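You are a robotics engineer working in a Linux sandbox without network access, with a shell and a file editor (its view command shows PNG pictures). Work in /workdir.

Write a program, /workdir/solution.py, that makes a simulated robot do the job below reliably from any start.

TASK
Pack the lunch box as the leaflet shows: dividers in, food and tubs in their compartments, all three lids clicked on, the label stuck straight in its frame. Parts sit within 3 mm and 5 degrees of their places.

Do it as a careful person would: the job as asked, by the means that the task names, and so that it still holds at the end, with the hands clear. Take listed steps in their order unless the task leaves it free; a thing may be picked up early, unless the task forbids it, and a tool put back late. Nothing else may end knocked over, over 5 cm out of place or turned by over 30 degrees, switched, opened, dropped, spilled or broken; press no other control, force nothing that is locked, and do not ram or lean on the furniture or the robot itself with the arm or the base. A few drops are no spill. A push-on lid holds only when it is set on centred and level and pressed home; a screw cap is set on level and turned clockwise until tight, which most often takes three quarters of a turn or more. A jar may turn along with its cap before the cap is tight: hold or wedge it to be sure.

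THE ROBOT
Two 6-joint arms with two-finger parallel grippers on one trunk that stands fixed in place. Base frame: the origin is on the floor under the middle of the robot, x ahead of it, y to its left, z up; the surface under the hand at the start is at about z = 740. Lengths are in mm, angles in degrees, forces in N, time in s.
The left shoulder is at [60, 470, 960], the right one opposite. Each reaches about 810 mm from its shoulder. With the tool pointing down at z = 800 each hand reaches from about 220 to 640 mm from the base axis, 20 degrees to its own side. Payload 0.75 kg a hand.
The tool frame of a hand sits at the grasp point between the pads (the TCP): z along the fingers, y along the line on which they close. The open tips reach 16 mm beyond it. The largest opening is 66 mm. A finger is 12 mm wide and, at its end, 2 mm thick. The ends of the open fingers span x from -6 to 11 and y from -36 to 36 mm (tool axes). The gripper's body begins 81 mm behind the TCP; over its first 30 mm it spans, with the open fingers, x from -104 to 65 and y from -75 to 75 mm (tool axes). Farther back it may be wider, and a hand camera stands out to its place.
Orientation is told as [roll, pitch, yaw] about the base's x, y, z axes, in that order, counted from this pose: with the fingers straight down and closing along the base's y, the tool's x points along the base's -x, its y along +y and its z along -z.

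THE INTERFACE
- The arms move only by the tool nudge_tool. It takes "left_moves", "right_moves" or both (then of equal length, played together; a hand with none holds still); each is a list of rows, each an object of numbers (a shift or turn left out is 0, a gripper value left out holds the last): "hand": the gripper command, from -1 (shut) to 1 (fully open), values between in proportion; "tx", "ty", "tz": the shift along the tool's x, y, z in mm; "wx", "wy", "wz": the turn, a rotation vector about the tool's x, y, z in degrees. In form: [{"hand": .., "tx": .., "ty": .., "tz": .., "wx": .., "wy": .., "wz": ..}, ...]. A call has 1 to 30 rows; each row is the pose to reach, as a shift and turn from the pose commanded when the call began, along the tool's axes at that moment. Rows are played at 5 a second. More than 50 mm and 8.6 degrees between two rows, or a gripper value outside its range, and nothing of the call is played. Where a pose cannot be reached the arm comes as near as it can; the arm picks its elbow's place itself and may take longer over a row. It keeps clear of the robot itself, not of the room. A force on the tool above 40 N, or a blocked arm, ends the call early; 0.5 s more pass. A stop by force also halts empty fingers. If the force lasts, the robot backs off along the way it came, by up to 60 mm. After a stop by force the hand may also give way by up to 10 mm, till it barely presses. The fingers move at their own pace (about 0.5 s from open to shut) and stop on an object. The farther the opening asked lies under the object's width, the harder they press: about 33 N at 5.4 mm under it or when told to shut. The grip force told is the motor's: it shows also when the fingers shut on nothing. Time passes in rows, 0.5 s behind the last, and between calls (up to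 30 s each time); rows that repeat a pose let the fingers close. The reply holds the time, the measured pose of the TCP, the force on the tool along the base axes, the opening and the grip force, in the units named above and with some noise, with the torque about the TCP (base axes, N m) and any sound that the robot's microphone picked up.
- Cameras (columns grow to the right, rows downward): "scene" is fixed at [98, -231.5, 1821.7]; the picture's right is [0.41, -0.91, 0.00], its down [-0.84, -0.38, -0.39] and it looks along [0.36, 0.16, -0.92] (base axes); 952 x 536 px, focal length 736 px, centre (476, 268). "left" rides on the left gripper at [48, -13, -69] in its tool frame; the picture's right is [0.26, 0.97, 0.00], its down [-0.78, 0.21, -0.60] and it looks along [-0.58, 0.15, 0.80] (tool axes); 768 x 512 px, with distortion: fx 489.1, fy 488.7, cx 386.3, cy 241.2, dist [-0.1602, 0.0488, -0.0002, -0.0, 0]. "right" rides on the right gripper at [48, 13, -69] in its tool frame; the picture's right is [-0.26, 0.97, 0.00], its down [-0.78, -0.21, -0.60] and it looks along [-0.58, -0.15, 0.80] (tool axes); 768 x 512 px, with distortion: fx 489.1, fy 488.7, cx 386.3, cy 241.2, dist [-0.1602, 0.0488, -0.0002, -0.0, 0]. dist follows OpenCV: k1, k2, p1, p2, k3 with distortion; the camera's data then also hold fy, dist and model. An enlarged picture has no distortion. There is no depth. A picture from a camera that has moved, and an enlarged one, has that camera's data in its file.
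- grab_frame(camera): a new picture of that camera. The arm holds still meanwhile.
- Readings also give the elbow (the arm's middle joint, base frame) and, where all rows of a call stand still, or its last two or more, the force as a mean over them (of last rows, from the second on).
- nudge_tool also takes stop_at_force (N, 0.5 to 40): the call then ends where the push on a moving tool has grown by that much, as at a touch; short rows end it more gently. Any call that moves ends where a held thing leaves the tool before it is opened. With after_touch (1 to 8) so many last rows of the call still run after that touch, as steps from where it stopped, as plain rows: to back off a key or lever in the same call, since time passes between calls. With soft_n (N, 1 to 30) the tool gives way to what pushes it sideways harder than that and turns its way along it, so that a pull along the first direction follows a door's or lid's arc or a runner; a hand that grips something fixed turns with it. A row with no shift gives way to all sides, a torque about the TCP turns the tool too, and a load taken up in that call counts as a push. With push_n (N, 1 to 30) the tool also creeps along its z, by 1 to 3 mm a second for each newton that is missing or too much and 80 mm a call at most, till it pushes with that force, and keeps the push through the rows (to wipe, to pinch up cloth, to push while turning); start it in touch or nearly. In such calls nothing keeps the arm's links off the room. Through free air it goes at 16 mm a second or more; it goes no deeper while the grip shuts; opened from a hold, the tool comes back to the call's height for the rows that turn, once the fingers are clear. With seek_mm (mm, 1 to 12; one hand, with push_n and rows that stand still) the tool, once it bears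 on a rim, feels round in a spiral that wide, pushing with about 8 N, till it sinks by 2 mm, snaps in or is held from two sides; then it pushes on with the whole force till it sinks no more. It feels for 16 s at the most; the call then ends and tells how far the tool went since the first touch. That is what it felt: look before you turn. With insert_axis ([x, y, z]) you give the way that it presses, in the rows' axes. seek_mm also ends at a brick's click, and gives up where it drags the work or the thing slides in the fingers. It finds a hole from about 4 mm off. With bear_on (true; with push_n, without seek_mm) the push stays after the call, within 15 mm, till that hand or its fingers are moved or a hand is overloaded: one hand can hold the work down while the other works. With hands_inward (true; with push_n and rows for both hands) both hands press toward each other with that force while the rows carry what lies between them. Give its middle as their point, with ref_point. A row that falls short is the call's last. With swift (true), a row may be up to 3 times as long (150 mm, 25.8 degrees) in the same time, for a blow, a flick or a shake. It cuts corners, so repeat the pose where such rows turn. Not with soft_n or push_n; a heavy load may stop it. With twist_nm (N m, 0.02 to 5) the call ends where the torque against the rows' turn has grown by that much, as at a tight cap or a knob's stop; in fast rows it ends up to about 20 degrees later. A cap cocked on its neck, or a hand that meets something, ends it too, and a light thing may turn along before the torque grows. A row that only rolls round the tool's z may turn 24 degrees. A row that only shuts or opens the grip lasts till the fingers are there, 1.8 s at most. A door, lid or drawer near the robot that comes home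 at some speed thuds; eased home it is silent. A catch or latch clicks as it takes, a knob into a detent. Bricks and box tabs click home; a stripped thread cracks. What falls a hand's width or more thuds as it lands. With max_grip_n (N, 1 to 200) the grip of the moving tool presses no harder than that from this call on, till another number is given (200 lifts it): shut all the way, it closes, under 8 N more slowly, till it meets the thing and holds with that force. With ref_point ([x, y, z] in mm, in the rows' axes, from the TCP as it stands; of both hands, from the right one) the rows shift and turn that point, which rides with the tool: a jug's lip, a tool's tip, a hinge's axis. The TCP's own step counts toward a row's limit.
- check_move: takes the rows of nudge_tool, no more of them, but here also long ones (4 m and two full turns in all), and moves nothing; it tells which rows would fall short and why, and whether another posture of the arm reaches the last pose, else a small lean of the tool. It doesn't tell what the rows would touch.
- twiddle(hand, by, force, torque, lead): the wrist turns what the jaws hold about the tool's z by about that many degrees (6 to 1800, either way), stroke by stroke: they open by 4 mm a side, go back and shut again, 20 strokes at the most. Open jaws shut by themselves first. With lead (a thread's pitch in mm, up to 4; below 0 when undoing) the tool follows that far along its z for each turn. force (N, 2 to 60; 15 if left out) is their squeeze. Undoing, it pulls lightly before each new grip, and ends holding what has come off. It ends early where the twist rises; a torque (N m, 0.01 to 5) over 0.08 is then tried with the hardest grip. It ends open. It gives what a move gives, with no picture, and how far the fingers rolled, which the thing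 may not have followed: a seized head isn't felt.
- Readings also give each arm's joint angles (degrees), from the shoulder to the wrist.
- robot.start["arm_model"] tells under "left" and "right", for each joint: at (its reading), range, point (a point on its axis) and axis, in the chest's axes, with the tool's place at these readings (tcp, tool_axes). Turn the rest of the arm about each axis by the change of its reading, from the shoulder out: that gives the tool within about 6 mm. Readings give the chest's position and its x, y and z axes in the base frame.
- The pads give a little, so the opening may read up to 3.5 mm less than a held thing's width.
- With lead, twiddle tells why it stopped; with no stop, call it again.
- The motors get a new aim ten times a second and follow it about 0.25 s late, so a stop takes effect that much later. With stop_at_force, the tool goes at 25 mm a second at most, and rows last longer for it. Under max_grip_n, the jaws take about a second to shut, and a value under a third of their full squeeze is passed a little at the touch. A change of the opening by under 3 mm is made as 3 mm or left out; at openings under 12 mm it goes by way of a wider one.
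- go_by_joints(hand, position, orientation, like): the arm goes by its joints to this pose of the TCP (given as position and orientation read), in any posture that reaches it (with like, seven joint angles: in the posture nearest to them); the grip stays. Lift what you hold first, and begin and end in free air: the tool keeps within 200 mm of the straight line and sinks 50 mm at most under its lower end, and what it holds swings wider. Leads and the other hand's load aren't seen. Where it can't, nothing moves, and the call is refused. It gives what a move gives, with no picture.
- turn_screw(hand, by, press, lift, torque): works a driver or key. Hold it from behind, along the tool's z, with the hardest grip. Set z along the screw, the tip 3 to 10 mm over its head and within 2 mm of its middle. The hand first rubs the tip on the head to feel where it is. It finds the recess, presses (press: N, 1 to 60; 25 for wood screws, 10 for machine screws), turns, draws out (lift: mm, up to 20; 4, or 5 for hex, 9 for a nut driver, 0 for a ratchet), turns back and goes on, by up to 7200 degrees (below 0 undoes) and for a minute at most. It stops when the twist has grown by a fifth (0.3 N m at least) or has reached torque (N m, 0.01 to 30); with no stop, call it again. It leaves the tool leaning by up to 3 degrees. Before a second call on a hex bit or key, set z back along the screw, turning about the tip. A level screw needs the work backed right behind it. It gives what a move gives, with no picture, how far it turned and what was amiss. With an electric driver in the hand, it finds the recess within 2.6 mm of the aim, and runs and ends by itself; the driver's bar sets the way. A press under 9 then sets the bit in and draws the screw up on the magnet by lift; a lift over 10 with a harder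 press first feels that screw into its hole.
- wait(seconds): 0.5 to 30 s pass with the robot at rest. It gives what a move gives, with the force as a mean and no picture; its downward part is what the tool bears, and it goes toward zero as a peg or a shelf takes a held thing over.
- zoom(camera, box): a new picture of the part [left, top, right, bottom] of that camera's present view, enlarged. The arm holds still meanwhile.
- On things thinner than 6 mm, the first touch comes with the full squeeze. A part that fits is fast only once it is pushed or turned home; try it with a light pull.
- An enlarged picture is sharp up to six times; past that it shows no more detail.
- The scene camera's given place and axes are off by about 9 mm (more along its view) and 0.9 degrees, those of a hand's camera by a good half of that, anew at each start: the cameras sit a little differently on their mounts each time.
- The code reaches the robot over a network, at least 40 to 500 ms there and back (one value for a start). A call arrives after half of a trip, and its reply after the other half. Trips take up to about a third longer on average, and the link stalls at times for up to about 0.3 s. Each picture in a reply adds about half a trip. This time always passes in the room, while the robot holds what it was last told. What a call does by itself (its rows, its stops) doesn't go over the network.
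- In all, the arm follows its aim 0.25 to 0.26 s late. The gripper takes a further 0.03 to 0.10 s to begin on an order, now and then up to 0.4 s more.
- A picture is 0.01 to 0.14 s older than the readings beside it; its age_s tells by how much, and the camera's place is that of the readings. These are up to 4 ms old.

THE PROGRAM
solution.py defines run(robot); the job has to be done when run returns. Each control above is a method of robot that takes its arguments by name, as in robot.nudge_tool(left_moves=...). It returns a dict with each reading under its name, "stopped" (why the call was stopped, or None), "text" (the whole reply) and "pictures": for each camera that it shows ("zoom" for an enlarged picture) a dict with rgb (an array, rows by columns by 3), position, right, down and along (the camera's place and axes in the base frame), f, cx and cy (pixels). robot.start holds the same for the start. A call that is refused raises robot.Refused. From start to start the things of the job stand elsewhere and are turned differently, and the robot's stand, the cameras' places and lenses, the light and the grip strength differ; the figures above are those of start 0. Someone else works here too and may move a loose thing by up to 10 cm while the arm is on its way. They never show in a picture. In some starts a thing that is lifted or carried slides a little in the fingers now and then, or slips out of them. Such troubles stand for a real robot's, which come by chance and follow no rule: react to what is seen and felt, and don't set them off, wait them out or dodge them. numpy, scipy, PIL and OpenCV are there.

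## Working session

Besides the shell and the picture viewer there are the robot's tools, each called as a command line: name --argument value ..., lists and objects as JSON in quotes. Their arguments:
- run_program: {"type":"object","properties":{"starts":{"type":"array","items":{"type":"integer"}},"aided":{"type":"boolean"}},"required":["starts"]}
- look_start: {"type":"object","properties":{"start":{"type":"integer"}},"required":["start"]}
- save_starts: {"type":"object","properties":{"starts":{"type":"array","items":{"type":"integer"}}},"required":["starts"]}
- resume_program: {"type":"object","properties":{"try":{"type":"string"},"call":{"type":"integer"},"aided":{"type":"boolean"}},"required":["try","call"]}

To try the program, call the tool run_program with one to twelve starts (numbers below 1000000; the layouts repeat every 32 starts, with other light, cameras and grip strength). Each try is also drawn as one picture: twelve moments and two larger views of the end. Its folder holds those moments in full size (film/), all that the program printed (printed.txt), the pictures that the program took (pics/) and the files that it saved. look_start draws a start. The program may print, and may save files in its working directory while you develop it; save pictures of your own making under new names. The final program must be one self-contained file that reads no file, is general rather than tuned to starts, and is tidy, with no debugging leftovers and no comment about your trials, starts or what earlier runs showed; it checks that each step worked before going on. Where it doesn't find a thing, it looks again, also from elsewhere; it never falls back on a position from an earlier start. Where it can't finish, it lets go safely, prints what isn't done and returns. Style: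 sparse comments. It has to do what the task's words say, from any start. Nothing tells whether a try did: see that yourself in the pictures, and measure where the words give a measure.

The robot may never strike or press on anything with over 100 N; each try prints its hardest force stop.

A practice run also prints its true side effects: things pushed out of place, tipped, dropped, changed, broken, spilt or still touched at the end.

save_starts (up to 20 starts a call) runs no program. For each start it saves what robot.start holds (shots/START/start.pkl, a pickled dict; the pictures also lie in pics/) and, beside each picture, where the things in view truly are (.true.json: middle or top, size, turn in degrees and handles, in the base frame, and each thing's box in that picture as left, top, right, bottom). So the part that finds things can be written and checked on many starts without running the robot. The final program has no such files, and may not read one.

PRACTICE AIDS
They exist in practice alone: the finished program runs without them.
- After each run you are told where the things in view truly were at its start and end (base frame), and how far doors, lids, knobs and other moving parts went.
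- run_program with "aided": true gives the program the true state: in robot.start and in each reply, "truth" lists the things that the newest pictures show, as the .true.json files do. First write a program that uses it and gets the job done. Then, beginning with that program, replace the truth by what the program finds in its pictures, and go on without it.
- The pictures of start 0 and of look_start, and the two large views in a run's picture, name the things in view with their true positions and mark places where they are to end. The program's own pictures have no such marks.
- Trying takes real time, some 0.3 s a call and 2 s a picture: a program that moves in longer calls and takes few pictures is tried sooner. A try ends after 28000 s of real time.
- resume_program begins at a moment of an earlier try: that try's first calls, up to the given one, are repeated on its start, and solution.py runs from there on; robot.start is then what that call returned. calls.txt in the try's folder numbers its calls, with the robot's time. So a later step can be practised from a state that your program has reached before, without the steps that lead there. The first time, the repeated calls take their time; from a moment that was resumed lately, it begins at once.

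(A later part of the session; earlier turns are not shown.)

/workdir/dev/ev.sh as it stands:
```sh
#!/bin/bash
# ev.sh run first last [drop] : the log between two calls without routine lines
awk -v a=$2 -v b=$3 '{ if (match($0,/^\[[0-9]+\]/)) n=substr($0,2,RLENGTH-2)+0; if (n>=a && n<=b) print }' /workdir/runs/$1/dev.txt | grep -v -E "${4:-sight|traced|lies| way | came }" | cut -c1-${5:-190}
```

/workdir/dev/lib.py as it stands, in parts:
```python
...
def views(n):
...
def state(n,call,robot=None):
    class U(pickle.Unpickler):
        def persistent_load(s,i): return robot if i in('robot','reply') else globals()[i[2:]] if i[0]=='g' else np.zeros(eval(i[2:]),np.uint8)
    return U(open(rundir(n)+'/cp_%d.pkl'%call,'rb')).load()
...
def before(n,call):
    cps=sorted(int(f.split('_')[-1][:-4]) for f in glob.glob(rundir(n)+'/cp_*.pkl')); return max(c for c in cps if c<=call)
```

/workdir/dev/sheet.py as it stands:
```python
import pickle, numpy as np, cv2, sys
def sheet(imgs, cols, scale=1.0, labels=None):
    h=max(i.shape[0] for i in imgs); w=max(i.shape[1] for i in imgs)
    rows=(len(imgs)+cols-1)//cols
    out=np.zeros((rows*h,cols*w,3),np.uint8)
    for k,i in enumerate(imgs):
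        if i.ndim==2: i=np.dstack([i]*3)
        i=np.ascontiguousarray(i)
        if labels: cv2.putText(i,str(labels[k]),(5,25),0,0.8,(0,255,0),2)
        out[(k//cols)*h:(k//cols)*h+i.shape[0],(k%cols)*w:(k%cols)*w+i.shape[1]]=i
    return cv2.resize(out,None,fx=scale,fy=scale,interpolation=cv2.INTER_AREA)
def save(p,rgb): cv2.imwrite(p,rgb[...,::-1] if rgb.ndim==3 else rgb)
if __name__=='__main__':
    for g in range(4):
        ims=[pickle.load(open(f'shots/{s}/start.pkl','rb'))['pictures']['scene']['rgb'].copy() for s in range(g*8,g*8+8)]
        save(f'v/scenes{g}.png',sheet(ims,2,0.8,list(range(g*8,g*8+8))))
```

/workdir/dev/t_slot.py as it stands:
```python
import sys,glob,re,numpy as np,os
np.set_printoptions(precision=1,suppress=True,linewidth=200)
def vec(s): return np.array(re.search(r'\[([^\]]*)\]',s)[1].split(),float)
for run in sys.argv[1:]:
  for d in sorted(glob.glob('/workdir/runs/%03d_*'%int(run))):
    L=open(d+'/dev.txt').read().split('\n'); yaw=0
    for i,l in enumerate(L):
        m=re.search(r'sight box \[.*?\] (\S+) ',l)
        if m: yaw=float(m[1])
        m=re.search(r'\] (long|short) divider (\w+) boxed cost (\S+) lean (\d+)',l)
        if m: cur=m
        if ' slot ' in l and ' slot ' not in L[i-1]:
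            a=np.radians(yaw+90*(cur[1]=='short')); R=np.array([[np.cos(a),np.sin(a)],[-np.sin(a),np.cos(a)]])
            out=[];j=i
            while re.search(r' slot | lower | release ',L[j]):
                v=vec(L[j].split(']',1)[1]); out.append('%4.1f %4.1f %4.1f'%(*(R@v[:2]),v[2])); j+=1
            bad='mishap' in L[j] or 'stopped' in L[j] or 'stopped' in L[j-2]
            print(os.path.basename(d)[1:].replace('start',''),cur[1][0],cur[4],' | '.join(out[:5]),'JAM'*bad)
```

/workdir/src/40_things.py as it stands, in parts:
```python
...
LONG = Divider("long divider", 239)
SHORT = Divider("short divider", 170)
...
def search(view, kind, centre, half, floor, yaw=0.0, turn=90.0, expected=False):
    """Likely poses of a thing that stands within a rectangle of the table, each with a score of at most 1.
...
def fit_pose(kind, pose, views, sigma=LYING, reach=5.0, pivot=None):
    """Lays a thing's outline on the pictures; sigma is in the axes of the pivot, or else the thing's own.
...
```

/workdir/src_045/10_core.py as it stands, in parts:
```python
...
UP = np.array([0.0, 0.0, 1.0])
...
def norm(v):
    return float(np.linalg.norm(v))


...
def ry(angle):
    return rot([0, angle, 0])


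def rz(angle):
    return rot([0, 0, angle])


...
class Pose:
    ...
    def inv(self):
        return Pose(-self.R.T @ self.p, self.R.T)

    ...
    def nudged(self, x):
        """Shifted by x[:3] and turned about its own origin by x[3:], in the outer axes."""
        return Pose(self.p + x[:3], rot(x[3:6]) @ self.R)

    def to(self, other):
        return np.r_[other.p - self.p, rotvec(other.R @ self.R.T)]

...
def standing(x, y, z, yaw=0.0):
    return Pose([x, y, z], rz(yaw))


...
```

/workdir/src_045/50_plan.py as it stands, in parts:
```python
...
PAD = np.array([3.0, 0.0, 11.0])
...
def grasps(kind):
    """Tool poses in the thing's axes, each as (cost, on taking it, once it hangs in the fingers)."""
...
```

```bash
cd /workdir && sed -n 60,120p dev/lib.py; dev/ev.sh 047_start21 120 160 "traced|lies| way " 170
```

```text
def views(n):
    L=load(n); f=open(rundir(n)+'/views.pkl','rb'); out={}; src=open(rundir(n)+'/solution.py').read()
    first=int(src.split('\n_CALL=')[1].split()[0]) if '\n_CALL=' in src else 0
    class Lazy(dict):
        def __getitem__(s,k):
            c,p,R,h,w=dict.__getitem__(s,k); r=L[c-first][2]; v=View(rgb(list(r['pictures'].values())[0]),Pose(p,R),w)
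            v.hidden=np.unpackbits(h)[:v.hidden.size].reshape(v.hidden.shape).astype(bool); v.truth=r.get('truth'); v.name=list(r['pictures'])[0]+str(L[c-first][1].get('camera')); return v
    out=Lazy()
    while True:
        try: e=pickle.load(f); out[e[0]]=e
        except EOFError: return out
def state(n,call,robot=None):
    class U(pickle.Unpickler):
        def persistent_load(s,i): return robot if i in('robot','reply') else globals()[i[2:]] if i[0]=='g' else np.zeros(eval(i[2:]),np.uint8)
    return U(open(rundir(n)+'/cp_%d.pkl'%call,'rb')).load()
def overlay(v,items=(),dim=True):
    im=np.clip(v.rgb,0,255).astype(np.uint8)
    if dim: im[cv2.morphologyEx(v.hidden.view(np.uint8),cv2.MORPH_GRADIENT,np.ones((2,2)))>0]=(0,120,255)
    for k,P in items: draw(v,P(k.outline(P,v.pose.p)[0]),im=im,r=0.8)
    return im
def edgeview(v,k,P,mm=3,crop=None,scale=1):
    """outline (green) and found edges (red)"""
    sc=v.pixels_per_mm(P.p); img=cv2.GaussianBlur(k.image(v.rgb,v.brightness),(0,0),max(0.5,0.2*k.rough*sc))
    o=placed(P,k.outline(P,v.pose.p)); ok,uv,nrm,vis=v.edges(img,o,max(2,round(mm*sc)),0.3/max(1,0.25*k.rough*sc))
    pu=v.project(o[0]); lo=np.maximum(pu.min(0)-20,0).astype(int); hi=np.minimum(pu.max(0)+20,v.size).astype(int)
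    im=overlay(v)[lo[1]:hi[1],lo[0]:hi[0]]; scale=crop/max(im.shape[:2]) if crop else scale
    im=cv2.resize(im,None,fx=scale,fy=scale,interpolation=cv2.INTER_CUBIC)
    for pts,col in ((pu,(0,255,0)),(uv[ok],(0,0,255))):
        for u in pts: cv2.circle(im,tuple(np.round(((u-lo+0.5)*scale-0.5)*16).astype(int).tolist()),20,col,-1,cv2.LINE_AA,4)
    return im
def before(n,call):
    cps=sorted(int(f.split('_')[-1][:-4]) for f in glob.glob(rundir(n)+'/cp_*.pkl')); return max(c for c in cps if c<=call)
[120]       slot -1 [ 4.04  1.55  8.55  0.13 -1.02  0.14] [-2.1 -1.2 20.7]
[121]       slot -1 [ 2.7  -0.05  2.49  0.19 -0.44 -0.24] [-2.4 -3.9  2.4]
[122]       slot -1 [ 2.71  0.93  3.07  0.09 -0.5   0.05] [ 3.4  3.  -0.9]
[123]       slot -1 [ 3.3   0.77  3.26  0.23 -0.93  0.  ] [0.1 0.3 4.9]
[124]       lower [ 1.53  0.48  5.84  0.09 -0.66  0.39] [-1.4 -1.8 15.8]
[125]       lower [ 6.18  4.43 16.87  1.14 -1.37 -0.04] [-8.1 -6.4 37.6]
[126]       came [-1.55 -0.2  -2.17 -0.12  0.35 -0.17]
[127]       sight box [ 368.86 -238.41  740.  ] 3.0 score 1 fit 0.44 vis 0.73 [([355.0, -244.0, 806.0], -179.0, 18)]
[128]       sight box [ 367.5  -242.05  740.  ] 4.6 score 1 fit 0.04 vis 0.74 [([344.0, -243.0, 765.0], -180.0, 0)]
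[129]       sight box [ 345.16 -242.79  740.  ] 0.1 score 1 fit 0.90 vis 0.54 [([344.0, -243.0, 765.0], -180.0, 0)]
[130]       sight box [ 345.25 -243.25  740.  ] 0.1 score 1 fit 0.97 vis 0.64 [([344.0, -243.0, 765.0], -180.0, 0)]
[130]    mishap the box has moved
[131]       came [ 1.39  0.28 -1.3   0.41 -0.35 -0.14]
[132]       sight box [ 345.21 -243.25  740.  ] 0.1 score 1 fit 0.97 vis 0.72 [([344.0, -243.0, 765.0], -180.0, 0)]
[133]    trim [-0.04 -0.19  0.29 -0.01  0.03 -0.13] 102 107
[133]    pivoted -5.5 fit 0.89 vis 0.20 [([306.0, -243.0, 847.0], -91.0, 5)] [ 0.4   0.79  0.88  0.07 -0.   -1.39]
[138]       slot -1 [ 0.89  0.73 -0.21 -0.01 -0.13 -0.18] [0.1 0.  1.9]
[139]       slot -1 [ 0.04 -1.81  0.26 -0.23  0.3  -0.33] [-3.2 -4.6  1.4]
[140]       slot -1 [ 1.64  1.16  4.89  0.32 -0.63 -0.18] [2.8 3.4 2.5]
[141]       slot -1 [ 0.83 -0.74  0.51  0.06 -0.3  -0.12] [-3.  -4.   0.8]
[142]       slot -1 [ 2.9   0.62  6.07  0.36 -0.83  0.04] [1.1 2.  7.4]
[143]       slot -1 [ 0.66 -0.48  0.9   0.02 -0.12 -0.11] [-3.5 -5.   0.5]
[144]       slot -1 [ 2.83  2.99  6.07  0.42 -0.63 -0.23] [1.3 2.  5.9]
[145]       slot -1 [ 0.55 -0.76  0.84  0.02 -0.29  0.03] [-2.5 -4.3  0.9]
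[146]       slot -1 [ 2.17  1.28  4.59  0.2  -0.52 -0.15] [2.4 5.  3.7]
[146]    mishap the short divider doesn't go between its guides
[147]       came [ 1.1   1.08  1.06  0.24 -0.34 -0.33]
[148]       sight box [ 347.24 -232.82  740.  ] -2.0 score 1 fit 0.98 vis 0.71 [([346.0, -233.0, 765.0], 178.0, 0)]
[148]    mishap the box has moved
[149]       came [ 0.08 -1.25 -1.2  -0.12 -0.2   0.2 ]
[150]       sight box [ 347.21 -232.79  740.  ] -2.1 score 1 fit 0.97 vis 0.69 [([346.0, -233.0, 765.0], 178.0, 0)]
[151]    trim [-0.03  0.22 -0.26  0.05  0.01  0.  ] 88 94
[151]    pivoted 2.2 fit 0.98 vis 0.16 [([306.0, -234.0, 841.0], -93.0, 5)] [ 0.67  0.89  0.59  0.41 -0.01 -1.28]
[154]       slot -1 [ 1.39  0.95 -0.26 -0.02 -0.16 -0.19] [1.5 0.7 2.1]
[155]       slot -1 [ 1.59 -1.28 -0.02 -0.33 -0.12 -0.37] [-3.3 -5.5  0.4]
[156]       slot -1 [ 2.14  0.56  6.07  0.33 -0.7  -0.22] [2.  1.3 6.6]
[157]       slot -1 [ 0.41 -0.61  0.09  0.01  0.14 -0.24] [-2.8 -5.2  0.6]
[158]       slot -1 [ 2.6   2.19  5.56  0.57 -0.61 -0.04] [2.  2.3 6.8]
[159]       slot -1 [ 1.16  0.11 -0.2  -0.13  0.17  0.18] [-3.8 -4.9  0.1]
[160]       slot -1 [ 0.77  1.98  4.26  0.29 -0.59  0.07] [2.1 3.5 3.2]
```

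```bash
cd /workdir && cat > dev/t_piv.py <<'E'
from lib import *
import re
def dbg(*a): pass
import lib; lib.dbg=dbg
for run in sys.argv[1:]:
  for d in sorted(glob.glob('/workdir/runs/%03d_*'%int(run))):
    n=os.path.basename(d); V=views(n); first=None
    for l in open(d+'/dev.txt'):
        m=re.search(r'\] (long|short) divider (\w+) boxed cost (\S+) lean (\d+)',l)
        if m: cur=m; first=None
        m=re.match(r'\[(\d+)\]\s+pivoted (\S+) fit (\S+)',l)
        if not m: continue
        c=int(m[1]); st=state(n,before(n,c)); arm=st.right if cur[2]=='right' else st.left
        v=V[c]; kind=LONG if cur[1]=='long' else SHORT
        tool=v.pose*arm.mount.inv()
        ts=[t for t in v.truth if 'divider' in t['name'] and t['centre'][2]>800]
        if not ts:
            ts=[t for t in V[c-1].truth if 'divider' in t['name'] and t['centre'][2]>800]
        if not ts: print(n,c,'no truth'); continue
        t=ts[0]
        if first is None:
            P=standing(*t['centre'][:2],t['centre'][2]-20,t['yaw'])
            best=min(((norm((tool*h.inv()*Pose(R=rz(a))).to(P)*[1,1,1,2,2,2]),k,h.inv()*Pose(R=rz(a))) for k,(_,_,h) in enumerate(grasps(kind)) for a in (0,180)),key=lambda e:e[:2])
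            held=best[2]
            if held.R[0,0]<0: held=held*Pose(R=rz(180))
            pose,f,vis=fit_pose(kind,tool*held,[v],[1.0,0.8,1.0,0.5,0.3,1.0],3.0,tool*Pose(PAD))
            rest=(tool*held).inv()*pose
            first=tool.inv()*pose
            print(n[4:],c,cur[1],cur[2],cur[4],'FIRST old',m[2],'true',t['tilt'],'fit %.2f vis %.2f'%(f,vis),'top y %.2f'%rest(UP*40)[1],Pose().to(rest),'%.1f'%best[0])
        else:
            def tb(a): return Pose(PAD,ry(a))*Pose(-PAD)*first
            fits=[fit_pose(kind,tool*tb(a),[v],[1.0,0.05,1.0,0.05,4,0.05],3.0,tool*Pose(PAD)) for a in (0,-4,4,-8,8,-14,14)]
            pose,f,vis=max(fits,key=lambda e:e[1]*e[2])
            print(n[4:],c,'      again old',m[2],'true',t['tilt'],'new %.1f'%first.to(tool.inv()*pose)[4],'fit %.2f vis %.2f'%(f,vis),np.round([first.to(tool.inv()*p[0])[4] for p in fits],1))
E
cd dev && python3 t_piv.py 45 46 47 2>&1 | cut -c1-170
```

```text
start1 80 long right 0 FIRST old 0.7 true 1 fit 1.00 vis 0.07 top y 0.45 [ 0.    0.42  0.15 -0.04 -0.   -0.05] 3.6
start1 104 short right 0 FIRST old 0.2 true 0 fit 0.94 vis 0.09 top y 0.40 [ 0.    0.38  0.22 -0.03 -0.01  0.01] 3.8
start1 134 short right 0 FIRST old 0.3 true 0 fit 1.00 vis 0.09 top y -0.11 [ 0.   -0.1  -0.06  0.01 -0.   -0.04] 2.1
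start10 79 long right 0 FIRST old 0.1 true 1 fit 1.00 vis 0.07 top y 0.23 [ 0.    0.22  0.12 -0.02 -0.   -0.13] 6.2
start10 108 short right 0 FIRST old -2.8 true 1 fit 0.94 vis 0.10 top y 0.39 [ 0.    0.38  0.17 -0.02 -0.   -0.19] 5.2
start10 135 short right 0 FIRST old -0.0 true 1 fit 0.94 vis 0.10 top y 0.58 [ 0.    0.56  0.27 -0.03 -0.   -0.2 ] 6.1
start11 74 long right 21 FIRST old 0.4 true 1 fit 1.00 vis 0.07 top y -0.31 [-0.   -0.29 -0.1   0.03  0.   -0.1 ] 2.7
start11 101 short right 16 FIRST old 0.9 true 0 fit 1.00 vis 0.09 top y -0.17 [-0.   -0.16 -0.02  0.02  0.   -0.11] 1.7
start11 129 short right 20 FIRST old 0.8 true 0 fit 1.00 vis 0.09 top y -0.09 [-0.   -0.06  0.01  0.04  0.   -0.13] 2.1
start13 79 long right 0 FIRST old -0.1 true 1 fit 0.95 vis 0.07 top y 0.83 [ 0.01  0.79  0.42 -0.06 -0.   -0.26] 4.1
start13 105 short right 0 FIRST old 0.6 true 1 fit 1.00 vis 0.11 top y 0.94 [ 0.01  0.9   0.55 -0.06 -0.   -0.17] 4.9
start13 134 short right 0 FIRST old 0.8 true 1 fit 0.84 vis 0.11 top y 0.85 [ 0.01  0.81  0.46 -0.05 -0.01 -0.14] 4.7
start13 143       again old 6.6 true 6 new 5.0 fit 1.00 vis 0.10 [  5.2   5.    5.3   4.9   5.5 -10.1   5.7]
start18 79 long right 21 FIRST old 0.6 true 1 fit 1.00 vis 0.07 top y -0.38 [-0.   -0.36 -0.2   0.03  0.   -0.01] 6.6
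start18 108 short right 13 FIRST old 6.5 true 1 fit 0.61 vis 0.10 top y 0.25 [-0.    0.24  0.08 -0.03  0.   -0.04] 5.7
start18 134 short right 10 FIRST old 1.3 true 1 fit 1.00 vis 0.09 top y 0.05 [-0.    0.05  0.01  0.01  0.   -0.15] 7.4
start19 81 long left 30 FIRST old 0.7 true 1 fit 0.90 vis 0.12 top y -0.47 [ 0.   -0.44  0.24  0.04 -0.   -0.02] 4.9
start19 108 short left 30 FIRST old -1.8 true 1 fit 0.56 vis 0.10 top y -0.10 [ 0.   -0.06 -0.05  0.05 -0.01  0.1 ] 2.2
start19 136 short right 20 FIRST old 0.9 true 1 fit 0.92 vis 0.21 top y 0.32 [ 0.    0.32  0.16 -0.   -0.   -0.09] 3.6
start20 80 long right 11 FIRST old -1.7 true 1 fit 0.88 vis 0.06 top y 0.36 [-0.    0.33 -0.03 -0.04  0.   -0.15] 4.0
start20 106 short right 0 FIRST old 1.7 true 0 fit 0.94 vis 0.08 top y 0.29 [ 0.    0.27  0.09 -0.02 -0.   -0.08] 5.2
start20 138 short right 0 FIRST old 1.0 true 0 fit 0.94 vis 0.08 top y 0.11 [ 0.    0.1  -0.01 -0.01  0.   -0.09] 6.9
start21 81 long right 0 FIRST old 1.8 true 1 fit 1.00 vis 0.06 top y -0.08 [-0.   -0.08 -0.03  0.    0.   -0.08] 2.1
start21 113 short right 0 FIRST old 10.2 true 10 fit 0.83 vis 0.10 top y -0.98 [ 0.03 -0.95 -0.11  0.04 -0.03  1.3 ] 9.3
start21 142 short right 0 FIRST old 10.7 true 10 fit 0.89 vis 0.10 top y -1.37 [ 0.05 -1.33 -0.26  0.06 -0.02  1.52] 11.3
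start29 82 long right 10 FIRST old -0.0 true 1 fit 0.91 vis 0.09 top y 1.26 [ 0.01  1.19  0.69 -0.1  -0.02 -0.13] 4.8
start29 116 short right 0 FIRST old 0.2 true 0 fit 0.95 vis 0.11 top y 0.46 [ 0.    0.43  0.25 -0.04 -0.   -0.09] 3.6
start29 146 short right 0 FIRST old 0.2 true 0 fit 0.95 vis 0.11 top y 0.50 [ 0.    0.48  0.25 -0.03 -0.01  0.06] 4.4
start4 82 long right 10 FIRST old -0.9 true 0 fit 0.79 vis 0.07 top y 1.12 [ 0.01  1.04  0.63 -0.12  0.   -0.29] 3.6
start4 118 short right 0 FIRST old -0.3 true 1 fit 1.00 vis 0.10 top y 0.76 [ 0.    0.72  0.39 -0.05  0.   -0.12] 5.6
start4 146 short right 0 FIRST old 2.8 true 3 fit 0.94 vis 0.10 top y 0.03 [ 0.01  0.01  0.18 -0.02 -0.02  0.67] 4.5
start7 81 long right 21 FIRST old -0.8 true 1 fit 0.95 vis 0.08 top y -0.15 [-0.   -0.16 -0.26 -0.02  0.   -0.29] 5.8
start7 108 short right 13 FIRST old 2.3 true 1 fit 1.00 vis 0.11 top y -0.30 [-0.   -0.29 -0.09  0.02  0.   -0.2 ] 4.5
start7 137 short right 20 FIRST old 0.2 true 1 fit 1.00 vis 0.12 top y 0.20 [ 0.    0.22  0.16  0.02 -0.   -0.16] 5.9
start0 79 long right 26 FIRST old -0.6 true 1 fit 0.96 vis 0.10 top y -0.12 [-0.   -0.15 -0.44 -0.04  0.   -0.34] 7.4
start0 108 short right 13 FIRST old 0.7 true 0 fit 0.96 vis 0.13 top y -0.52 [-0.   -0.51 -0.32  0.02  0.   -0.21] 5.7
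start0 139 short right 26 FIRST old 0.2 true 1 fit 0.96 vis 0.13 top y -0.54 [-0.   -0.5  -0.26  0.06  0.   -0.23] 5.7
start12 79 long right 0 FIRST old -2.2 true 1 fit 0.90 vis 0.08 top y -0.03 [-0.   -0.03 -0.12 -0.    0.   -0.35] 2.2
start12 109 short right 0 FIRST old 1.1 true 0 fit 0.81 vis 0.12 top y 0.19 [-0.    0.18  0.01 -0.01  0.   -0.16] 2.2
start12 137 short right 0 FIRST old 0.8 true 1 fit 1.00 vis 0.11 top y -0.01 [-0.   -0.01 -0.04 -0.01  0.   -0.16] 2.7
start12 151       again old -6.1 true 5 new -4.3 fit 0.95 vis 0.11 [-4.3 -4.9 -3.7 -5.2 -3.2 -5.8 -2.3]
start13 79 long right 10 FIRST old -0.4 true 1 fit 0.53 vis 0.07 top y 0.50 [ 0.    0.46  0.24 -0.06  0.   -0.15] 3.2
start13 99       again old 6.3 true 7 new 6.5 fit 0.53 vis 0.06 [  6.5   6.4   6.7  -8.    6.9 -14.    7.1]
start13 132 short right 0 FIRST old 0.7 true 1 fit 0.89 vis 0.11 top y 0.46 [ 0.    0.44  0.26 -0.03 -0.   -0.1 ] 4.7
start13 143       again old -1.8 true 3 new -2.1 fit 1.00 vis 0.10 [-3.  -3.2 -2.8 -3.5 -2.6 -3.8 -2.1]
start13 173 short right 0 FIRST old 8.8 true 10 fit 0.74 vis 0.11 top y -1.51 [ 0.07 -1.47 -0.2   0.06 -0.05  2.05] 10.3
start13 179       again old 9.0 true 10 new 0.7 fit 0.74 vis 0.11 [ 0.7  0.3  1.  -0.4  1.3 -1.1 14. ]
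start21 79 long right 0 FIRST old -0.8 true 1 fit 1.00 vis 0.06 top y -0.02 [-0.   -0.03 -0.01 -0.01  0.   -0.11] 1.5
start21 107 short right 0 FIRST old -0.5 true 1 fit 0.72 vis 0.10 top y 0.05 [-0.    0.05 -0.02 -0.    0.   -0.08] 2.2
start21 122       again old -1.3 true 1 new 0.3 fit 0.83 vis 0.11 [-0.2 -0.7  0.3 -1.2  1.4 -2.   2.5]
start21 135       again old 9.9 true 11 new 9.8 fit 0.88 vis 0.10 [ 10.2   9.8  10.5   9.   10.8 -11.5  11.3]
start21 174 short right 0 FIRST old 0.2 true 1 fit 0.72 vis 0.10 top y 0.47 [ 0.    0.45  0.19 -0.03 -0.   -0.08] 3.4
start21 187       again old -5.4 true 5 new -2.9 fit 0.89 vis 0.10 [-5.1 -5.8 -4.4 -6.3 -3.6 -7.2 -2.9]
start21 200       again old -16.4 true 16 new -16.1 fit 1.00 vis 0.10 [-17.6 -18.6 -16.1 -19.5 -14.7 -20.7   7.3]
start22 81 long right 20 FIRST old -0.7 true 1 fit 0.91 vis 0.10 top y 0.11 [-0.01  0.05 -0.29 -0.09  0.01 -0.3 ] 6.4
start22 110 short right 10 FIRST old 1.4 true 1 fit 0.77 vis 0.13 top y 0.42 [ 0.    0.39  0.15 -0.05 -0.   -0.14] 4.2
start22 139 short right 0 FIRST old 0.9 true 0 fit 0.90 vis 0.12 top y 0.52 [ 0.    0.49  0.19 -0.04 -0.   -0.12] 4.4
start22 152       again old -1.8 true 4 new -5.3 fit 1.00 vis 0.12 [-5.3 -5.5 -5.1 -5.7 -4.9 -6.  14. ]
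start22 164       again old -2.9 true 5 new -4.7 fit 0.95 vis 0.12 [-4.5 -4.7 -4.2 -4.9 -4.  -5.2 14. ]
start22 177       again old -11.8 true 15 new -14.6 fit 1.00 vis 0.12 [-15.  -15.3 -14.7 -15.7 -14.6 -16.1  14. ]
start22 191       again old -14.2 true 15 new -14.1 fit 1.00 vis 0.12 [-14.7 -15.  -14.3 -15.3 -14.1 -15.8  14. ]
start22 203       again old -13.5 true 15 new -14.1 fit 1.00 vis 0.12 [-14.6 -14.9 -14.3 -15.2 -14.1 -15.7  14. ]
start24 80 long right 10 FIRST old -0.6 true 1 fit 1.00 vis 0.08 top y 0.47 [ 0.01  0.43  0.06 -0.06 -0.01 -0.25] 3.1
start24 112 short right 0 FIRST old 0.5 true 1 fit 0.68 vis 0.11 top y 0.27 [-0.    0.26  0.05 -0.02  0.   -0.18] 2.0
start24 124       again old -5.4 true 5 new -4.3 fit 0.94 vis 0.10 [-4.8 -5.1 -4.3 -5.5 -3.8 -6.1 -3.1]
start24 150       again old -2.6 true 3 new -7.0 fit 1.00 vis 0.11 [-7.3 -7.6 -7.  -8.  -6.6 -8.8 -6. ]
start24 163       again old -15.5 true 16 new -18.4 fit 1.00 vis 0.11 [-19.  -19.6 -18.4 -20.1 -13.3 -20.7  14. ]
start24 177       again old -1.6 true 1 new -18.9 fit 1.00 vis 0.11 [-19.6 -20.1 -18.9 -20.6   4.1 -21.2  14. ]
start24 206 short right 0 FIRST old 1.6 true 0 fit 0.79 vis 0.11 top y 0.21 [-0.    0.2   0.08 -0.01  0.   -0.06] 1.7
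start12 79 long right 0 FIRST old 1.3 true 1 fit 0.90 vis 0.08 top y 0.11 [-0.    0.1  -0.04 -0.01  0.   -0.33] 3.4
start12 112 short right 0 FIRST old -2.2 true 1 fit 0.81 vis 0.12 top y 0.49 [ 0.    0.47  0.15 -0.03  0.   -0.24] 3.9
start12 139 short right 0 FIRST old -0.7 true 1 fit 1.00 vis 0.11 top y -0.10 [-0.   -0.1  -0.07 -0.    0.   -0.18] 2.8
start13 79 long right 0 FIRST old -0.5 true 1 fit 1.00 vis 0.07 top y 0.54 [ 0.    0.51  0.25 -0.04 -0.   -0.15] 3.7
start13 110 short right 0 FIRST old -1.0 true 0 fit 1.00 vis 0.10 top y 0.44 [ 0.    0.42  0.21 -0.02  0.   -0.22] 3.1
start13 139 short right 0 FIRST old 2.3 true 1 fit 1.00 vis 0.10 top y -0.07 [-0.   -0.06 -0.06  0.01  0.01 -0.13] 3.4
start21 80 long right 0 FIRST old -0.2 true 0 fit 1.00 vis 0.06 top y 0.21 [ 0.    0.19  0.09 -0.02 -0.   -0.04] 1.8
start21 112 short right 0 FIRST old -0.5 true 1 fit 0.72 vis 0.10 top y -0.06 [-0.   -0.06 -0.05  0.    0.   -0.04] 2.4
start21 133       again old -5.5 true 5 new -1.4 fit 0.76 vis 0.10 [-3.9 -4.6 -3.  -5.3 -2.2 -6.3 -1.4]
start21 151       again old 2.2 true 5 new -1.9 fit 0.94 vis 0.10 [-1.9 -2.3 -1.4 -3.1 -0.9 -4.1 -0.1]
start21 165       again old 3.8 true 5 new 0.4 fit 0.94 vis 0.10 [-1.3 -1.8 -0.8 -2.4 -0.3 -3.7  0.4]
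start22 82 long right 20 FIRST old -0.9 true 1 fit 0.91 vis 0.10 top y -0.00 [-0.01 -0.08 -0.47 -0.11  0.02 -0.45] 6.4
start22 112 short right 10 FIRST old 1.0 true 1 fit 0.73 vis 0.13 top y 0.39 [ 0.    0.36  0.13 -0.05 -0.   -0.15] 3.2
start22 145 short right 0 FIRST old 2.8 true 1 fit 0.86 vis 0.12 top y -0.08 [-0.   -0.07 -0.16  0.01  0.01 -0.26] 4.6
start24 80 long right 10 FIRST old -0.3 true 1 fit 1.00 vis 0.08 top y -0.00 [-0.   -0.01 -0.14 -0.01  0.   -0.08] 1.5
start24 100       again old 7.7 true 7 new 6.8 fit 0.89 vis 0.08 [  7.    6.8   7.1  -8.    7.2 -14.    7.4]
start24 131 short right 0 FIRST old 4.5 true 1 fit 0.68 vis 0.11 top y 0.51 [ 0.    0.49  0.21 -0.03 -0.   -0.12] 2.6
start24 152       again old -1.6 true 4 new -0.7 fit 0.89 vis 0.11 [-0.5 -0.7 -0.2 -0.9  0.1 -1.4  0.6]
start24 170       again old 1.7 true 4 new -0.8 fit 0.84 vis 0.11 [-0.8 -1.1 -0.4 -1.4  0.  -1.9  0.6]
start24 187       again old 2.2 true 5 new -1.3 fit 0.79 vis 0.11 [-0.5 -0.9 -0.2 -1.3  0.  -1.8  0.6]
start24 207       again old 1.9 true 5 new -0.8 fit 0.84 vis 0.11 [-0.8 -1.2 -0.4 -1.5 -0.1 -2.   0.3]
start24 228       again old -1.7 true 5 new -0.2 fit 0.89 vis 0.11 [-0.8 -1.1 -0.4 -1.4 -0.2 -2.   0.3]
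start25 84 long right 20 FIRST old 0.1 true 0 fit 1.00 vis 0.07 top y 0.18 [ 0.    0.18  0.12  0.   -0.   -0.08] 3.7
start25 112 short right 10 FIRST old 0.7 true 0 fit 1.00 vis 0.10 top y 0.52 [ 0.    0.5   0.3  -0.03 -0.   -0.08] 7.2
start25 144 short right 0 FIRST old -0.2 true 1 fit 0.80 vis 0.11 top y 0.44 [ 0.    0.42  0.2  -0.02  0.   -0.16] 4.9
start25 162       again old -2.8 true 1 new -1.3 fit 0.95 vis 0.11 [-1.  -1.3 -0.6 -1.5 -0.3 -1.9  0.2]
```

```bash
cd /workdir && cat > dev/t_piv.py <<'E'
from lib import *
import re
def dbg(*a): pass
res={}
for run in sys.argv[1:]:
  for d in sorted(glob.glob('/workdir/runs/%03d_*'%int(run))):
    n=os.path.basename(d); V=views(n); held=None
    for l in open(d+'/dev.txt'):
        m=re.search(r'\] (long|short) divider (\w+) boxed cost (\S+) lean (\d+)',l)
        if m: cur=m; held=None
        m=re.match(r'\[(\d+)\]\s+trim \[(.*)\] (\d+)',l)
        if m: trim=np.array(m[2].split(),float)
        m=re.match(r'\[(\d+)\]\s+pivoted (\S+) fit (\S+)',l)
        if not m: continue
        c=int(m[1]); st=state(n,before(n,c)); arm=st.right if cur[2]=='right' else st.left
        v=V[c]; s=V[max(k for k in V.keys() if k<c)]; kind=LONG if cur[1]=='long' else SHORT
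        tool=(v.pose*arm.mount.inv()).nudged(trim); v.pose=tool*arm.mount
        ts=[t for w in (v,s) for t in w.truth if 'divider' in t['name'] and t['centre'][2]>800]
        if not ts: print(n,c,'no truth'); continue
        t=ts[0]; tag='again'
        if held is None:
            P=standing(*t['centre'][:2],t['centre'][2]-20,t['yaw']); tag='FIRST'
            best=min(((norm((tool*h.inv()*Pose(R=rz(a))).to(P)*[1,1,1,2,2,2]),k,h.inv()*Pose(R=rz(a))) for k,(_,_,h) in enumerate(grasps(kind)) for a in (0,180)),key=lambda e:e[:2])
            held=best[2]
        def tb(a): return Pose(PAD,ry(a))*Pose(-PAD)*held
        out=[]
        for name,vs,sig,starts in (('A',[v],[1.5,0.5,1.5,0.3,8,0.15],(0,-7,7,-14,14,-20,20)),('B',[s,v],[1.5,0.5,1.5,0.3,8,0.15],(0,-7,7,-14,14,-20,20)),('C',[s,v],[1.5,0.5,1.5,0.3,3,0.15],(0,-5,5,-10,10,-15,15,-20,20))):
            fits=[fit_pose(kind,tool*tb(a),vs,sig,3.0,tool*Pose(PAD)) for a in starts]
            pose,f,vis=max(fits,key=lambda e:e[1]*e[2]-0.0003*abs(held.to(tool.inv()*e[0])[4]))
            out.append('%s %5.1f e%4.1f f%.2f'%(name,held.to(tool.inv()*pose)[4],pose.tilt-t['tilt'],f)); res.setdefault((name,tag),[]).append(pose.tilt-t['tilt'])
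        if max(abs(r[-1]) for k,r in res.items() if k[1]==tag)>1.3: print(n[1:],c,cur[1],tag,'old',m[2],'true',t['tilt'],' | '.join(out))
for k,r in res.items(): print(k,len(r),np.percentile(np.abs(r),[50,80,90,97,100]))
E
cd dev && time python3 t_piv.py 45 46 47 2>&1 | cut -c1-170
```

```text
45_start10 79 long FIRST old 0.1 true 1 A  -0.2 e-0.5 f1.00 | B  -0.1 e-0.4 f1.00 | C   1.8 e 1.4 f1.00
45_start11 101 short FIRST old 0.9 true 0 A   0.1 e 0.3 f1.00 | B   0.0 e 0.3 f0.99 | C   5.2 e 5.0 f1.00
45_start11 129 short FIRST old 0.8 true 0 A  -1.0 e 1.5 f1.00 | B   0.8 e 0.3 f1.00 | C -10.8 e11.2 f0.90
45_start19 108 short FIRST old -1.8 true 1 A  -1.1 e 0.8 f0.56 | B  -0.6 e 0.2 f0.86 | C  -2.2 e 1.9 f0.86
45_start20 80 long FIRST old -1.7 true 1 A  -1.9 e 1.1 f0.94 | B  -2.5 e 1.7 f0.98 | C  -2.2 e 1.4 f0.98
45_start20 106 short FIRST old 1.7 true 0 A   1.8 e 1.5 f1.00 | B   1.0 e 0.7 f1.00 | C   1.1 e 0.8 f1.00
45_start21 113 short FIRST old 10.2 true 10 A   6.3 e-3.1 f0.94 | B   9.3 e-0.0 f0.97 | C   9.2 e-0.2 f0.97
45_start7 81 long FIRST old -0.8 true 1 A  -2.3 e 1.5 f0.95 | B  -1.3 e 0.5 f0.98 | C  -1.8 e 0.9 f0.98
46_start12 79 long FIRST old -2.2 true 1 A  -3.0 e 2.0 f0.90 | B  -0.9 e 0.0 f0.88 | C  -1.4 e 0.4 f0.88
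46_start12 109 short FIRST old 1.1 true 0 A  -1.4 e 1.8 f0.86 | B  -1.1 e 1.5 f0.94 | C  -0.5 e 0.9 f0.94
46_start12 151 short again old -6.1 true 5 A  -6.4 e 1.2 f1.00 | B  -5.5 e 0.3 f1.00 | C  -7.2 e 2.0 f1.00
46_start13 173 short FIRST old 8.8 true 10 A   8.9 e-1.7 f0.74 | B   9.1 e-1.5 f0.90 | C   9.9 e-0.7 f0.92
46_start21 135 short again old 9.9 true 11 A  10.1 e-0.2 f0.89 | B   9.0 e-1.2 f0.95 | C   8.5 e-1.8 f0.96
46_start21 187 short again old -5.4 true 5 A  -3.4 e-2.0 f0.88 | B  -5.6 e-0.1 f0.98 | C  -5.5 e-0.2 f0.98
46_start21 200 short again old -16.4 true 16 A -20.2 e-2.0 f1.00 | B -22.3 e 0.1 f0.86 | C -22.1 e-0.1 f0.86
46_start22 152 short again old -1.8 true 4 A  -5.9 e 1.0 f1.00 | B  -5.2 e 0.3 f0.95 | C  -3.5 e-1.3 f0.95
46_start24 124 short again old -5.4 true 5 A  -5.3 e-0.1 f0.94 | B  -5.1 e-0.3 f0.93 | C  -2.7 e-2.7 f0.87
47_start12 112 short FIRST old -2.2 true 1 A  -0.8 e 0.4 f0.81 | B  -0.2 e-0.2 f0.92 | C   2.9 e 1.3 f0.92
47_start21 151 short again old 2.2 true 5 A  -1.4 e-0.6 f0.94 | B  -2.4 e-1.6 f0.98 | C  -3.0 e-2.2 f0.98
47_start24 131 short FIRST old 4.5 true 1 A   0.1 e 0.3 f0.72 | B   6.6 e 4.3 f0.87 | C   2.5 e 0.2 f0.91
47_start24 152 short again old -1.6 true 4 A  -1.2 e 1.8 f0.89 | B  10.1 e 1.5 f0.74 | C   3.6 e-2.8 f0.91
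47_start24 170 short again old 1.7 true 4 A  -1.5 e 1.8 f0.84 | B   3.3 e-2.9 f0.89 | C   2.7 e-2.3 f0.90
47_start24 187 short again old 2.2 true 5 A  -1.1 e 1.2 f0.79 | B   3.3 e-3.2 f0.95 | C   4.3 e-4.2 f0.91
47_start24 207 short again old 1.9 true 5 A  -0.8 e 0.5 f0.84 | B   2.8 e-3.1 f0.95 | C   3.0 e-3.3 f0.95
47_start24 228 short again old -1.7 true 5 A  -0.8 e 0.5 f0.89 | B   3.9 e-4.1 f0.95 | C   1.2 e-1.5 f0.96
('A', 'FIRST') 67 [0.41 0.81 1.26 1.81 3.07]
('B', 'FIRST') 67 [0.35 0.58 0.85 1.52 4.29]
('C', 'FIRST') 67 [ 0.42  0.93  1.24  1.97 11.22]
('A', 'again') 28 [0.51 1.18 1.81 2.02 2.05]
('B', 'again') 28 [0.48 1.4  2.97 3.4  4.14]
('C', 'again') 28 [0.76 2.13 2.73 3.49 4.23]
real	0m54.161s
user	0m53.950s
sys	0m0.317s
```

```bash
cd /workdir && sed -i 's/out\[:5\]/out[:8]/' dev/t_slot.py && python3 dev/t_slot.py 45 | cut -c1-170; echo; python3 dev/t_slot.py 47 | grep -v JAM | cut -c1-170
```

```text
45_1 l 0  0.2  1.0  1.9 | -1.0  0.2  1.3 |  0.1  0.7  1.3 | -0.2 -0.1  1.9 |  0.4 -0.1  0.2 |  3.2  0.2 -0.3 
45_1 s 0  0.1 -1.0  0.5 |  3.3 -2.1  0.6 |  1.6 -0.4  1.8 |  1.0  1.0  3.2 | -0.4 -0.3 -0.2 | -3.1  0.1 -0.4 
45_1 s 0  0.4 -0.7 -0.0 | -2.5  1.5  0.1 | -1.3 -0.2 -1.0 |  0.3  0.0  0.4 | -0.2  0.4  0.2 |  3.4  0.8 -0.5 
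45_10 l 0  0.3 -0.6 -1.2 | -0.9 -1.1  0.1 |  0.3  0.6  0.8 |  0.3  1.4  0.2 |  0.4  0.3  1.2 |  1.9  1.1 -0.3 
45_10 s 0 -0.0 -0.1 -0.2 |  2.9 -0.8 -0.2 |  1.8 -0.7  0.8 | -0.2 -0.3 -0.3 |  0.3 -0.2  0.2 | -1.2  1.7 -0.0 
45_10 s 0 -0.0 -0.5 -0.6 |  2.2  0.0  1.1 |  1.4  0.2  0.9 |  0.3 -0.1  0.2 |  0.7  0.2  0.6 | -2.4  0.1 -1.3 
45_11 l 21  0.1 -0.3 -0.4 |  1.7  0.6  0.7 |  1.2 -0.0 -0.3 | -0.5 -0.4  0.5 |  0.4 -0.4 -0.0 | -2.8  0.6 -1.1 
45_11 s 16 -4.0 -0.2 -4.8 |  1.8 -1.2  1.3 |  1.0  0.6  0.1 | -0.8  0.5 -1.0 |  0.5  0.8  0.1 | -2.2  0.4 -1.0 
45_11 s 20 -0.2  0.2 -1.1 |  1.6  0.1  1.2 |  2.0 -0.9  0.2 |  0.4 -0.4 -1.0 | -0.1 -0.4 -0.2 | -2.5 -0.3 -0.6 
45_13 l 0  1.0  0.2  0.3 | -1.0 -0.4  0.7 |  0.6 -0.5  0.1 |  0.8 -0.4  0.1 |  0.5  0.4  0.6 |  1.5  1.3 -0.1 
45_13 s 0  0.4 -2.3 -1.6 |  3.1 -0.5  0.4 |  2.5 -0.3  0.4 |  1.8 -0.2 -0.3 |  0.9 -0.6  0.5 | -1.9  1.4 -0.4 
45_13 s 0 -1.0 -1.5 -1.2 | -2.0 -0.0 -0.1 | -0.9  1.8  4.1 |  2.1  3.0  8.3 JAM
45_13 s 0 -0.2  0.9 -1.6 | -2.3  0.7 -2.0 | -0.7  2.0  3.0 |  1.8  3.5  7.5 JAM
45_18 l 21  0.2 -0.3  0.8 | -1.6  0.6  0.9 | -0.7 -0.1  0.8 |  0.2  0.1  0.3 | -0.1 -0.1  0.5 |  2.6  0.1 -1.2 
45_18 s 13  0.6 -0.4  1.1 |  2.2 -1.9  1.6 |  1.2  0.1  1.8 |  0.3  0.8  2.3 |  1.0  0.2  0.4 | -1.4  0.8 -0.8 
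45_18 s 10 -1.1 -0.4  0.8 |  2.6 -0.5  1.9 |  0.8 -0.5  1.2 |  1.7 -0.6  1.0 | -0.2 -0.3  0.5 | -2.4 -0.7 -0.7 
45_19 l 30 -0.4 -0.3  1.2 | -0.9  0.8  0.8 |  0.2 -0.6  1.0 |  1.0 -1.1  2.0 |  0.1 -0.9  0.4 |  5.1  0.5 -0.0 
45_19 s 30  0.3 -0.3  0.6 | -2.5 -1.0 -0.2 |  0.1  0.1 -0.5 |  1.4  0.3 -0.1 |  0.8  0.7  0.1 |  4.3  0.1 -0.1 
45_19 s 20 -2.6 -1.3 -3.0 |  3.1 -0.1  0.8 |  0.9 -0.0  1.0 |  1.6  2.9  2.1 | -2.0 -1.0 -0.5 | -2.1  2.1 -0.6 
45_20 l 11  0.3 -1.0  1.3 |  1.1  0.6  2.0 |  0.1 -0.3  1.0 | -0.5 -0.6  2.5 |  0.0 -0.4  1.0 | -5.2  1.2  0.5 
45_20 s 0  0.7 -0.7  0.1 |  2.2 -1.6  0.4 |  1.7  0.6  0.6 | -0.2  0.7  0.7 |  0.5  0.4  0.6 | -2.3  0.5  0.3 
45_20 s 0 -1.0 -0.0  1.3 |  2.8 -1.4  1.3 |  1.8 -0.5  1.4 |  0.6 -0.6  1.5 |  0.3 -0.5  0.7 | -1.7  2.1  0.2 
45_21 l 0 -1.1 -0.5 -0.7 |  2.3 -0.9  1.0 |  2.0 -0.2  0.3 |  0.1 -0.3  0.6 | -0.2 -0.8  0.4 | -2.7 -0.8  0.1 
45_21 s 0 -1.1  0.9 -1.3 | -1.7 -1.2 -1.1 | -1.3  0.2 -1.8 |  0.6 -0.0 -0.6 | -0.2 -0.6  5.8 JAM
45_21 s 0 -0.1 -0.9 -0.2 | -2.5 -2.3 -0.6 | -2.2 -2.7 -0.1 | -0.5 -2.8 -0.1 |  0.2 -2.3  5.5 |  3.2 -3.4  5.2 
45_29 l 10  0.4  0.3  0.0 |  1.5  1.0  0.5 |  0.2  1.9  1.6 | -0.7  1.4  1.3 | -0.4  1.2  0.7 | -3.5  1.1 -0.6 
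45_29 s 0  0.3 -0.9  0.7 |  2.1 -1.2  0.3 |  1.3 -0.6  2.9 | -0.1  0.0  1.9 |  0.4 -0.2  0.6 | -1.5  0.8 -0.9 
45_29 s 0  0.3 -0.3  0.3 |  2.3 -0.6  0.8 |  1.7 -1.3  1.3 |  1.5 -0.2  1.6 | -0.0 -1.7 -0.4 | -2.8 -1.1 -1.0 
45_4 l 10  0.9 -1.7 -2.3 |  0.6  0.4  0.6 |  0.1 -1.8  1.0 |  0.0 -3.0 -1.9 |  0.1 -1.9 -0.8 | -5.6  3.2 -0.9 
45_4 s 0 -0.9 -0.9 -2.3 |  2.4 -1.2  0.8 |  1.2  1.2  0.6 | -2.0 -0.6 -2.3 | -0.5  0.2 -0.6 | -3.3  0.3 -0.8 
45_4 s 0 -1.6 -0.6 -1.4 |  0.9  1.9  1.0 |  0.5 -0.2  0.6 |  0.8 -1.4  1.1 | -0.3 -0.3  1.2 |  6.0  3.0 -0.6 
45_7 l 21 -0.7  0.2  1.3 |  0.4 -0.4  0.2 | -0.3 -0.2  0.7 | -1.7 -0.6  1.4 | -0.7 -0.4  1.6 | -4.6  0.4 -0.1 
45_7 s 13 -0.4 -1.3 -0.5 |  3.7 -1.1  0.5 |  2.1 -0.8  0.7 |  0.4  0.9  1.4 |  0.6  0.0 -0.7 | -2.1  0.7 -2.0 
45_7 s 20 -0.1  0.7  0.8 |  3.3 -0.7  2.0 |  0.7 -0.9  1.4 |  0.5 -0.4  0.7 | -0.1 -0.2 -0.0 | -2.3  0.7 -0.6 

47_12 l 0 -0.4  1.8  0.2 |  1.6  0.3 -1.3 | -0.6  0.9 -0.4 | -1.2  0.8  0.4 | -2.1  0.7  1.1 | -0.9 -0.2 -0.4 | -0.8  0.8 -0.2 | -4.0  0.9 -1.7 
47_12 s 0  1.0  0.5  0.5 | -2.5  0.9 -0.5 |  0.6  1.0  0.1 |  1.2  1.3  0.7 |  2.1  1.3  1.4 |  0.8  0.7  0.4 | -0.0 -0.1  0.1 |  3.0  0.1 -0.6 
47_12 s 0  1.4 -0.1  1.4 | -1.7 -0.5 -0.8 |  0.9 -0.2  1.3 |  2.5 -0.6  2.0 |  1.5  0.4  2.3 |  1.2  0.3  1.4 |  0.4 -0.2 -0.1 |  3.6  0.2 -0.5 
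47_13 l 0 -1.5 -0.0  1.8 | -1.4 -0.6  0.7 |  1.9 -0.5  0.2 |  1.5 -0.5 -0.0 | -0.8  0.1  1.4 |  1.4  0.2 -1.6 |  1.1  0.3  0.4 |  1.3  1.0 -0.2 
47_13 s 0 -0.3  0.5 -0.6 |  2.5 -0.8 -0.1 | -1.3 -0.5 -1.2 | -0.5  1.5  0.2 | -1.5  1.2 -0.8 | -1.1  1.2  0.2 | -0.2  1.0  1.2 | -2.8  1.6 -0.5 
47_13 s 0  0.4 -0.1  0.7 |  2.9 -0.8  0.7 |  0.7 -2.2 -1.1 |  1.0 -0.6  0.3 | -0.1  0.2 -0.6 |  0.2  0.5  0.1 |  0.3 -0.2  0.5 | -3.1 -0.3 -1.1 
47_21 l 0 -1.2  0.4  0.6 |  2.6  0.6  2.3 | -0.8 -0.4 -0.1 |  0.2  0.3  1.3 | -0.3  0.6  2.0 | -0.2  0.8 -0.1 | -0.3  0.4 -0.9 | -3.1  0.3 -1.5 
47_22 l 20  0.2  1.9  0.2 |  1.3  0.7 -0.6 | -0.7  0.5  0.5 | -0.7  1.1 -0.0 | -2.0  1.1  1.0 | -1.1  0.5  0.7 | -0.8  0.3  0.5 | -3.5  0.7 -0.7 
47_22 s 10  0.6  0.4  0.6 |  2.3 -0.2  0.8 |  1.0 -0.9  0.1 |  0.7  0.6  0.7 | -0.9  1.1 -0.0 | -0.4  0.2 -0.8 | -0.4 -0.3 -0.2 | -1.9  1.3 -0.7 
47_22 s 0 -0.2 -1.2 -1.4 |  2.1  0.1  0.8 |  0.3 -1.2 -0.5 |  0.5 -1.7  0.2 | -0.2 -1.1 -0.9 |  1.4  1.6  7.3 |  0.3  0.6  1.0 | -1.7  0.7 -0.5 
47_24 l 10  0.5 -0.2 -0.0 |  3.0 -0.1 -1.0 |  0.3  0.2  1.3 | -1.4  1.1  4.8 |  2.2  0.2 -0.0 | -0.5 -0.4  0.9 | -0.7 -0.2  0.8 | -0.7 -0.3  1.2 
47_25 l 20 -0.7 -0.1  0.6 |  1.2  1.2  0.9 | -0.5  1.1  2.7 | -0.9  0.6  1.9 | -1.5  1.2  2.2 | -0.6  0.8  1.8 | -0.4  0.6  0.3 | -4.0  0.2 -0.5 
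47_25 s 10 -0.1 -0.4 -0.2 |  1.9 -0.6  1.8 |  0.2 -1.4  0.2 |  0.7 -0.6  6.5 |  1.3 -1.6  0.9 | -0.3 -1.1 -0.7 | -1.3 -0.6 -0.3 | -0.8  0.8  0.3 
47_25 s 0 -1.3  0.5 -2.5 |  1.9  0.2 -0.2 | -0.6 -0.5 -2.0 | -1.2 -0.9 -1.5 | -0.7  0.7 -1.8 | -1.7  0.1 -1.4 | -0.9  0.5 -0.1 | -2.1  1.1 -2.5 
```

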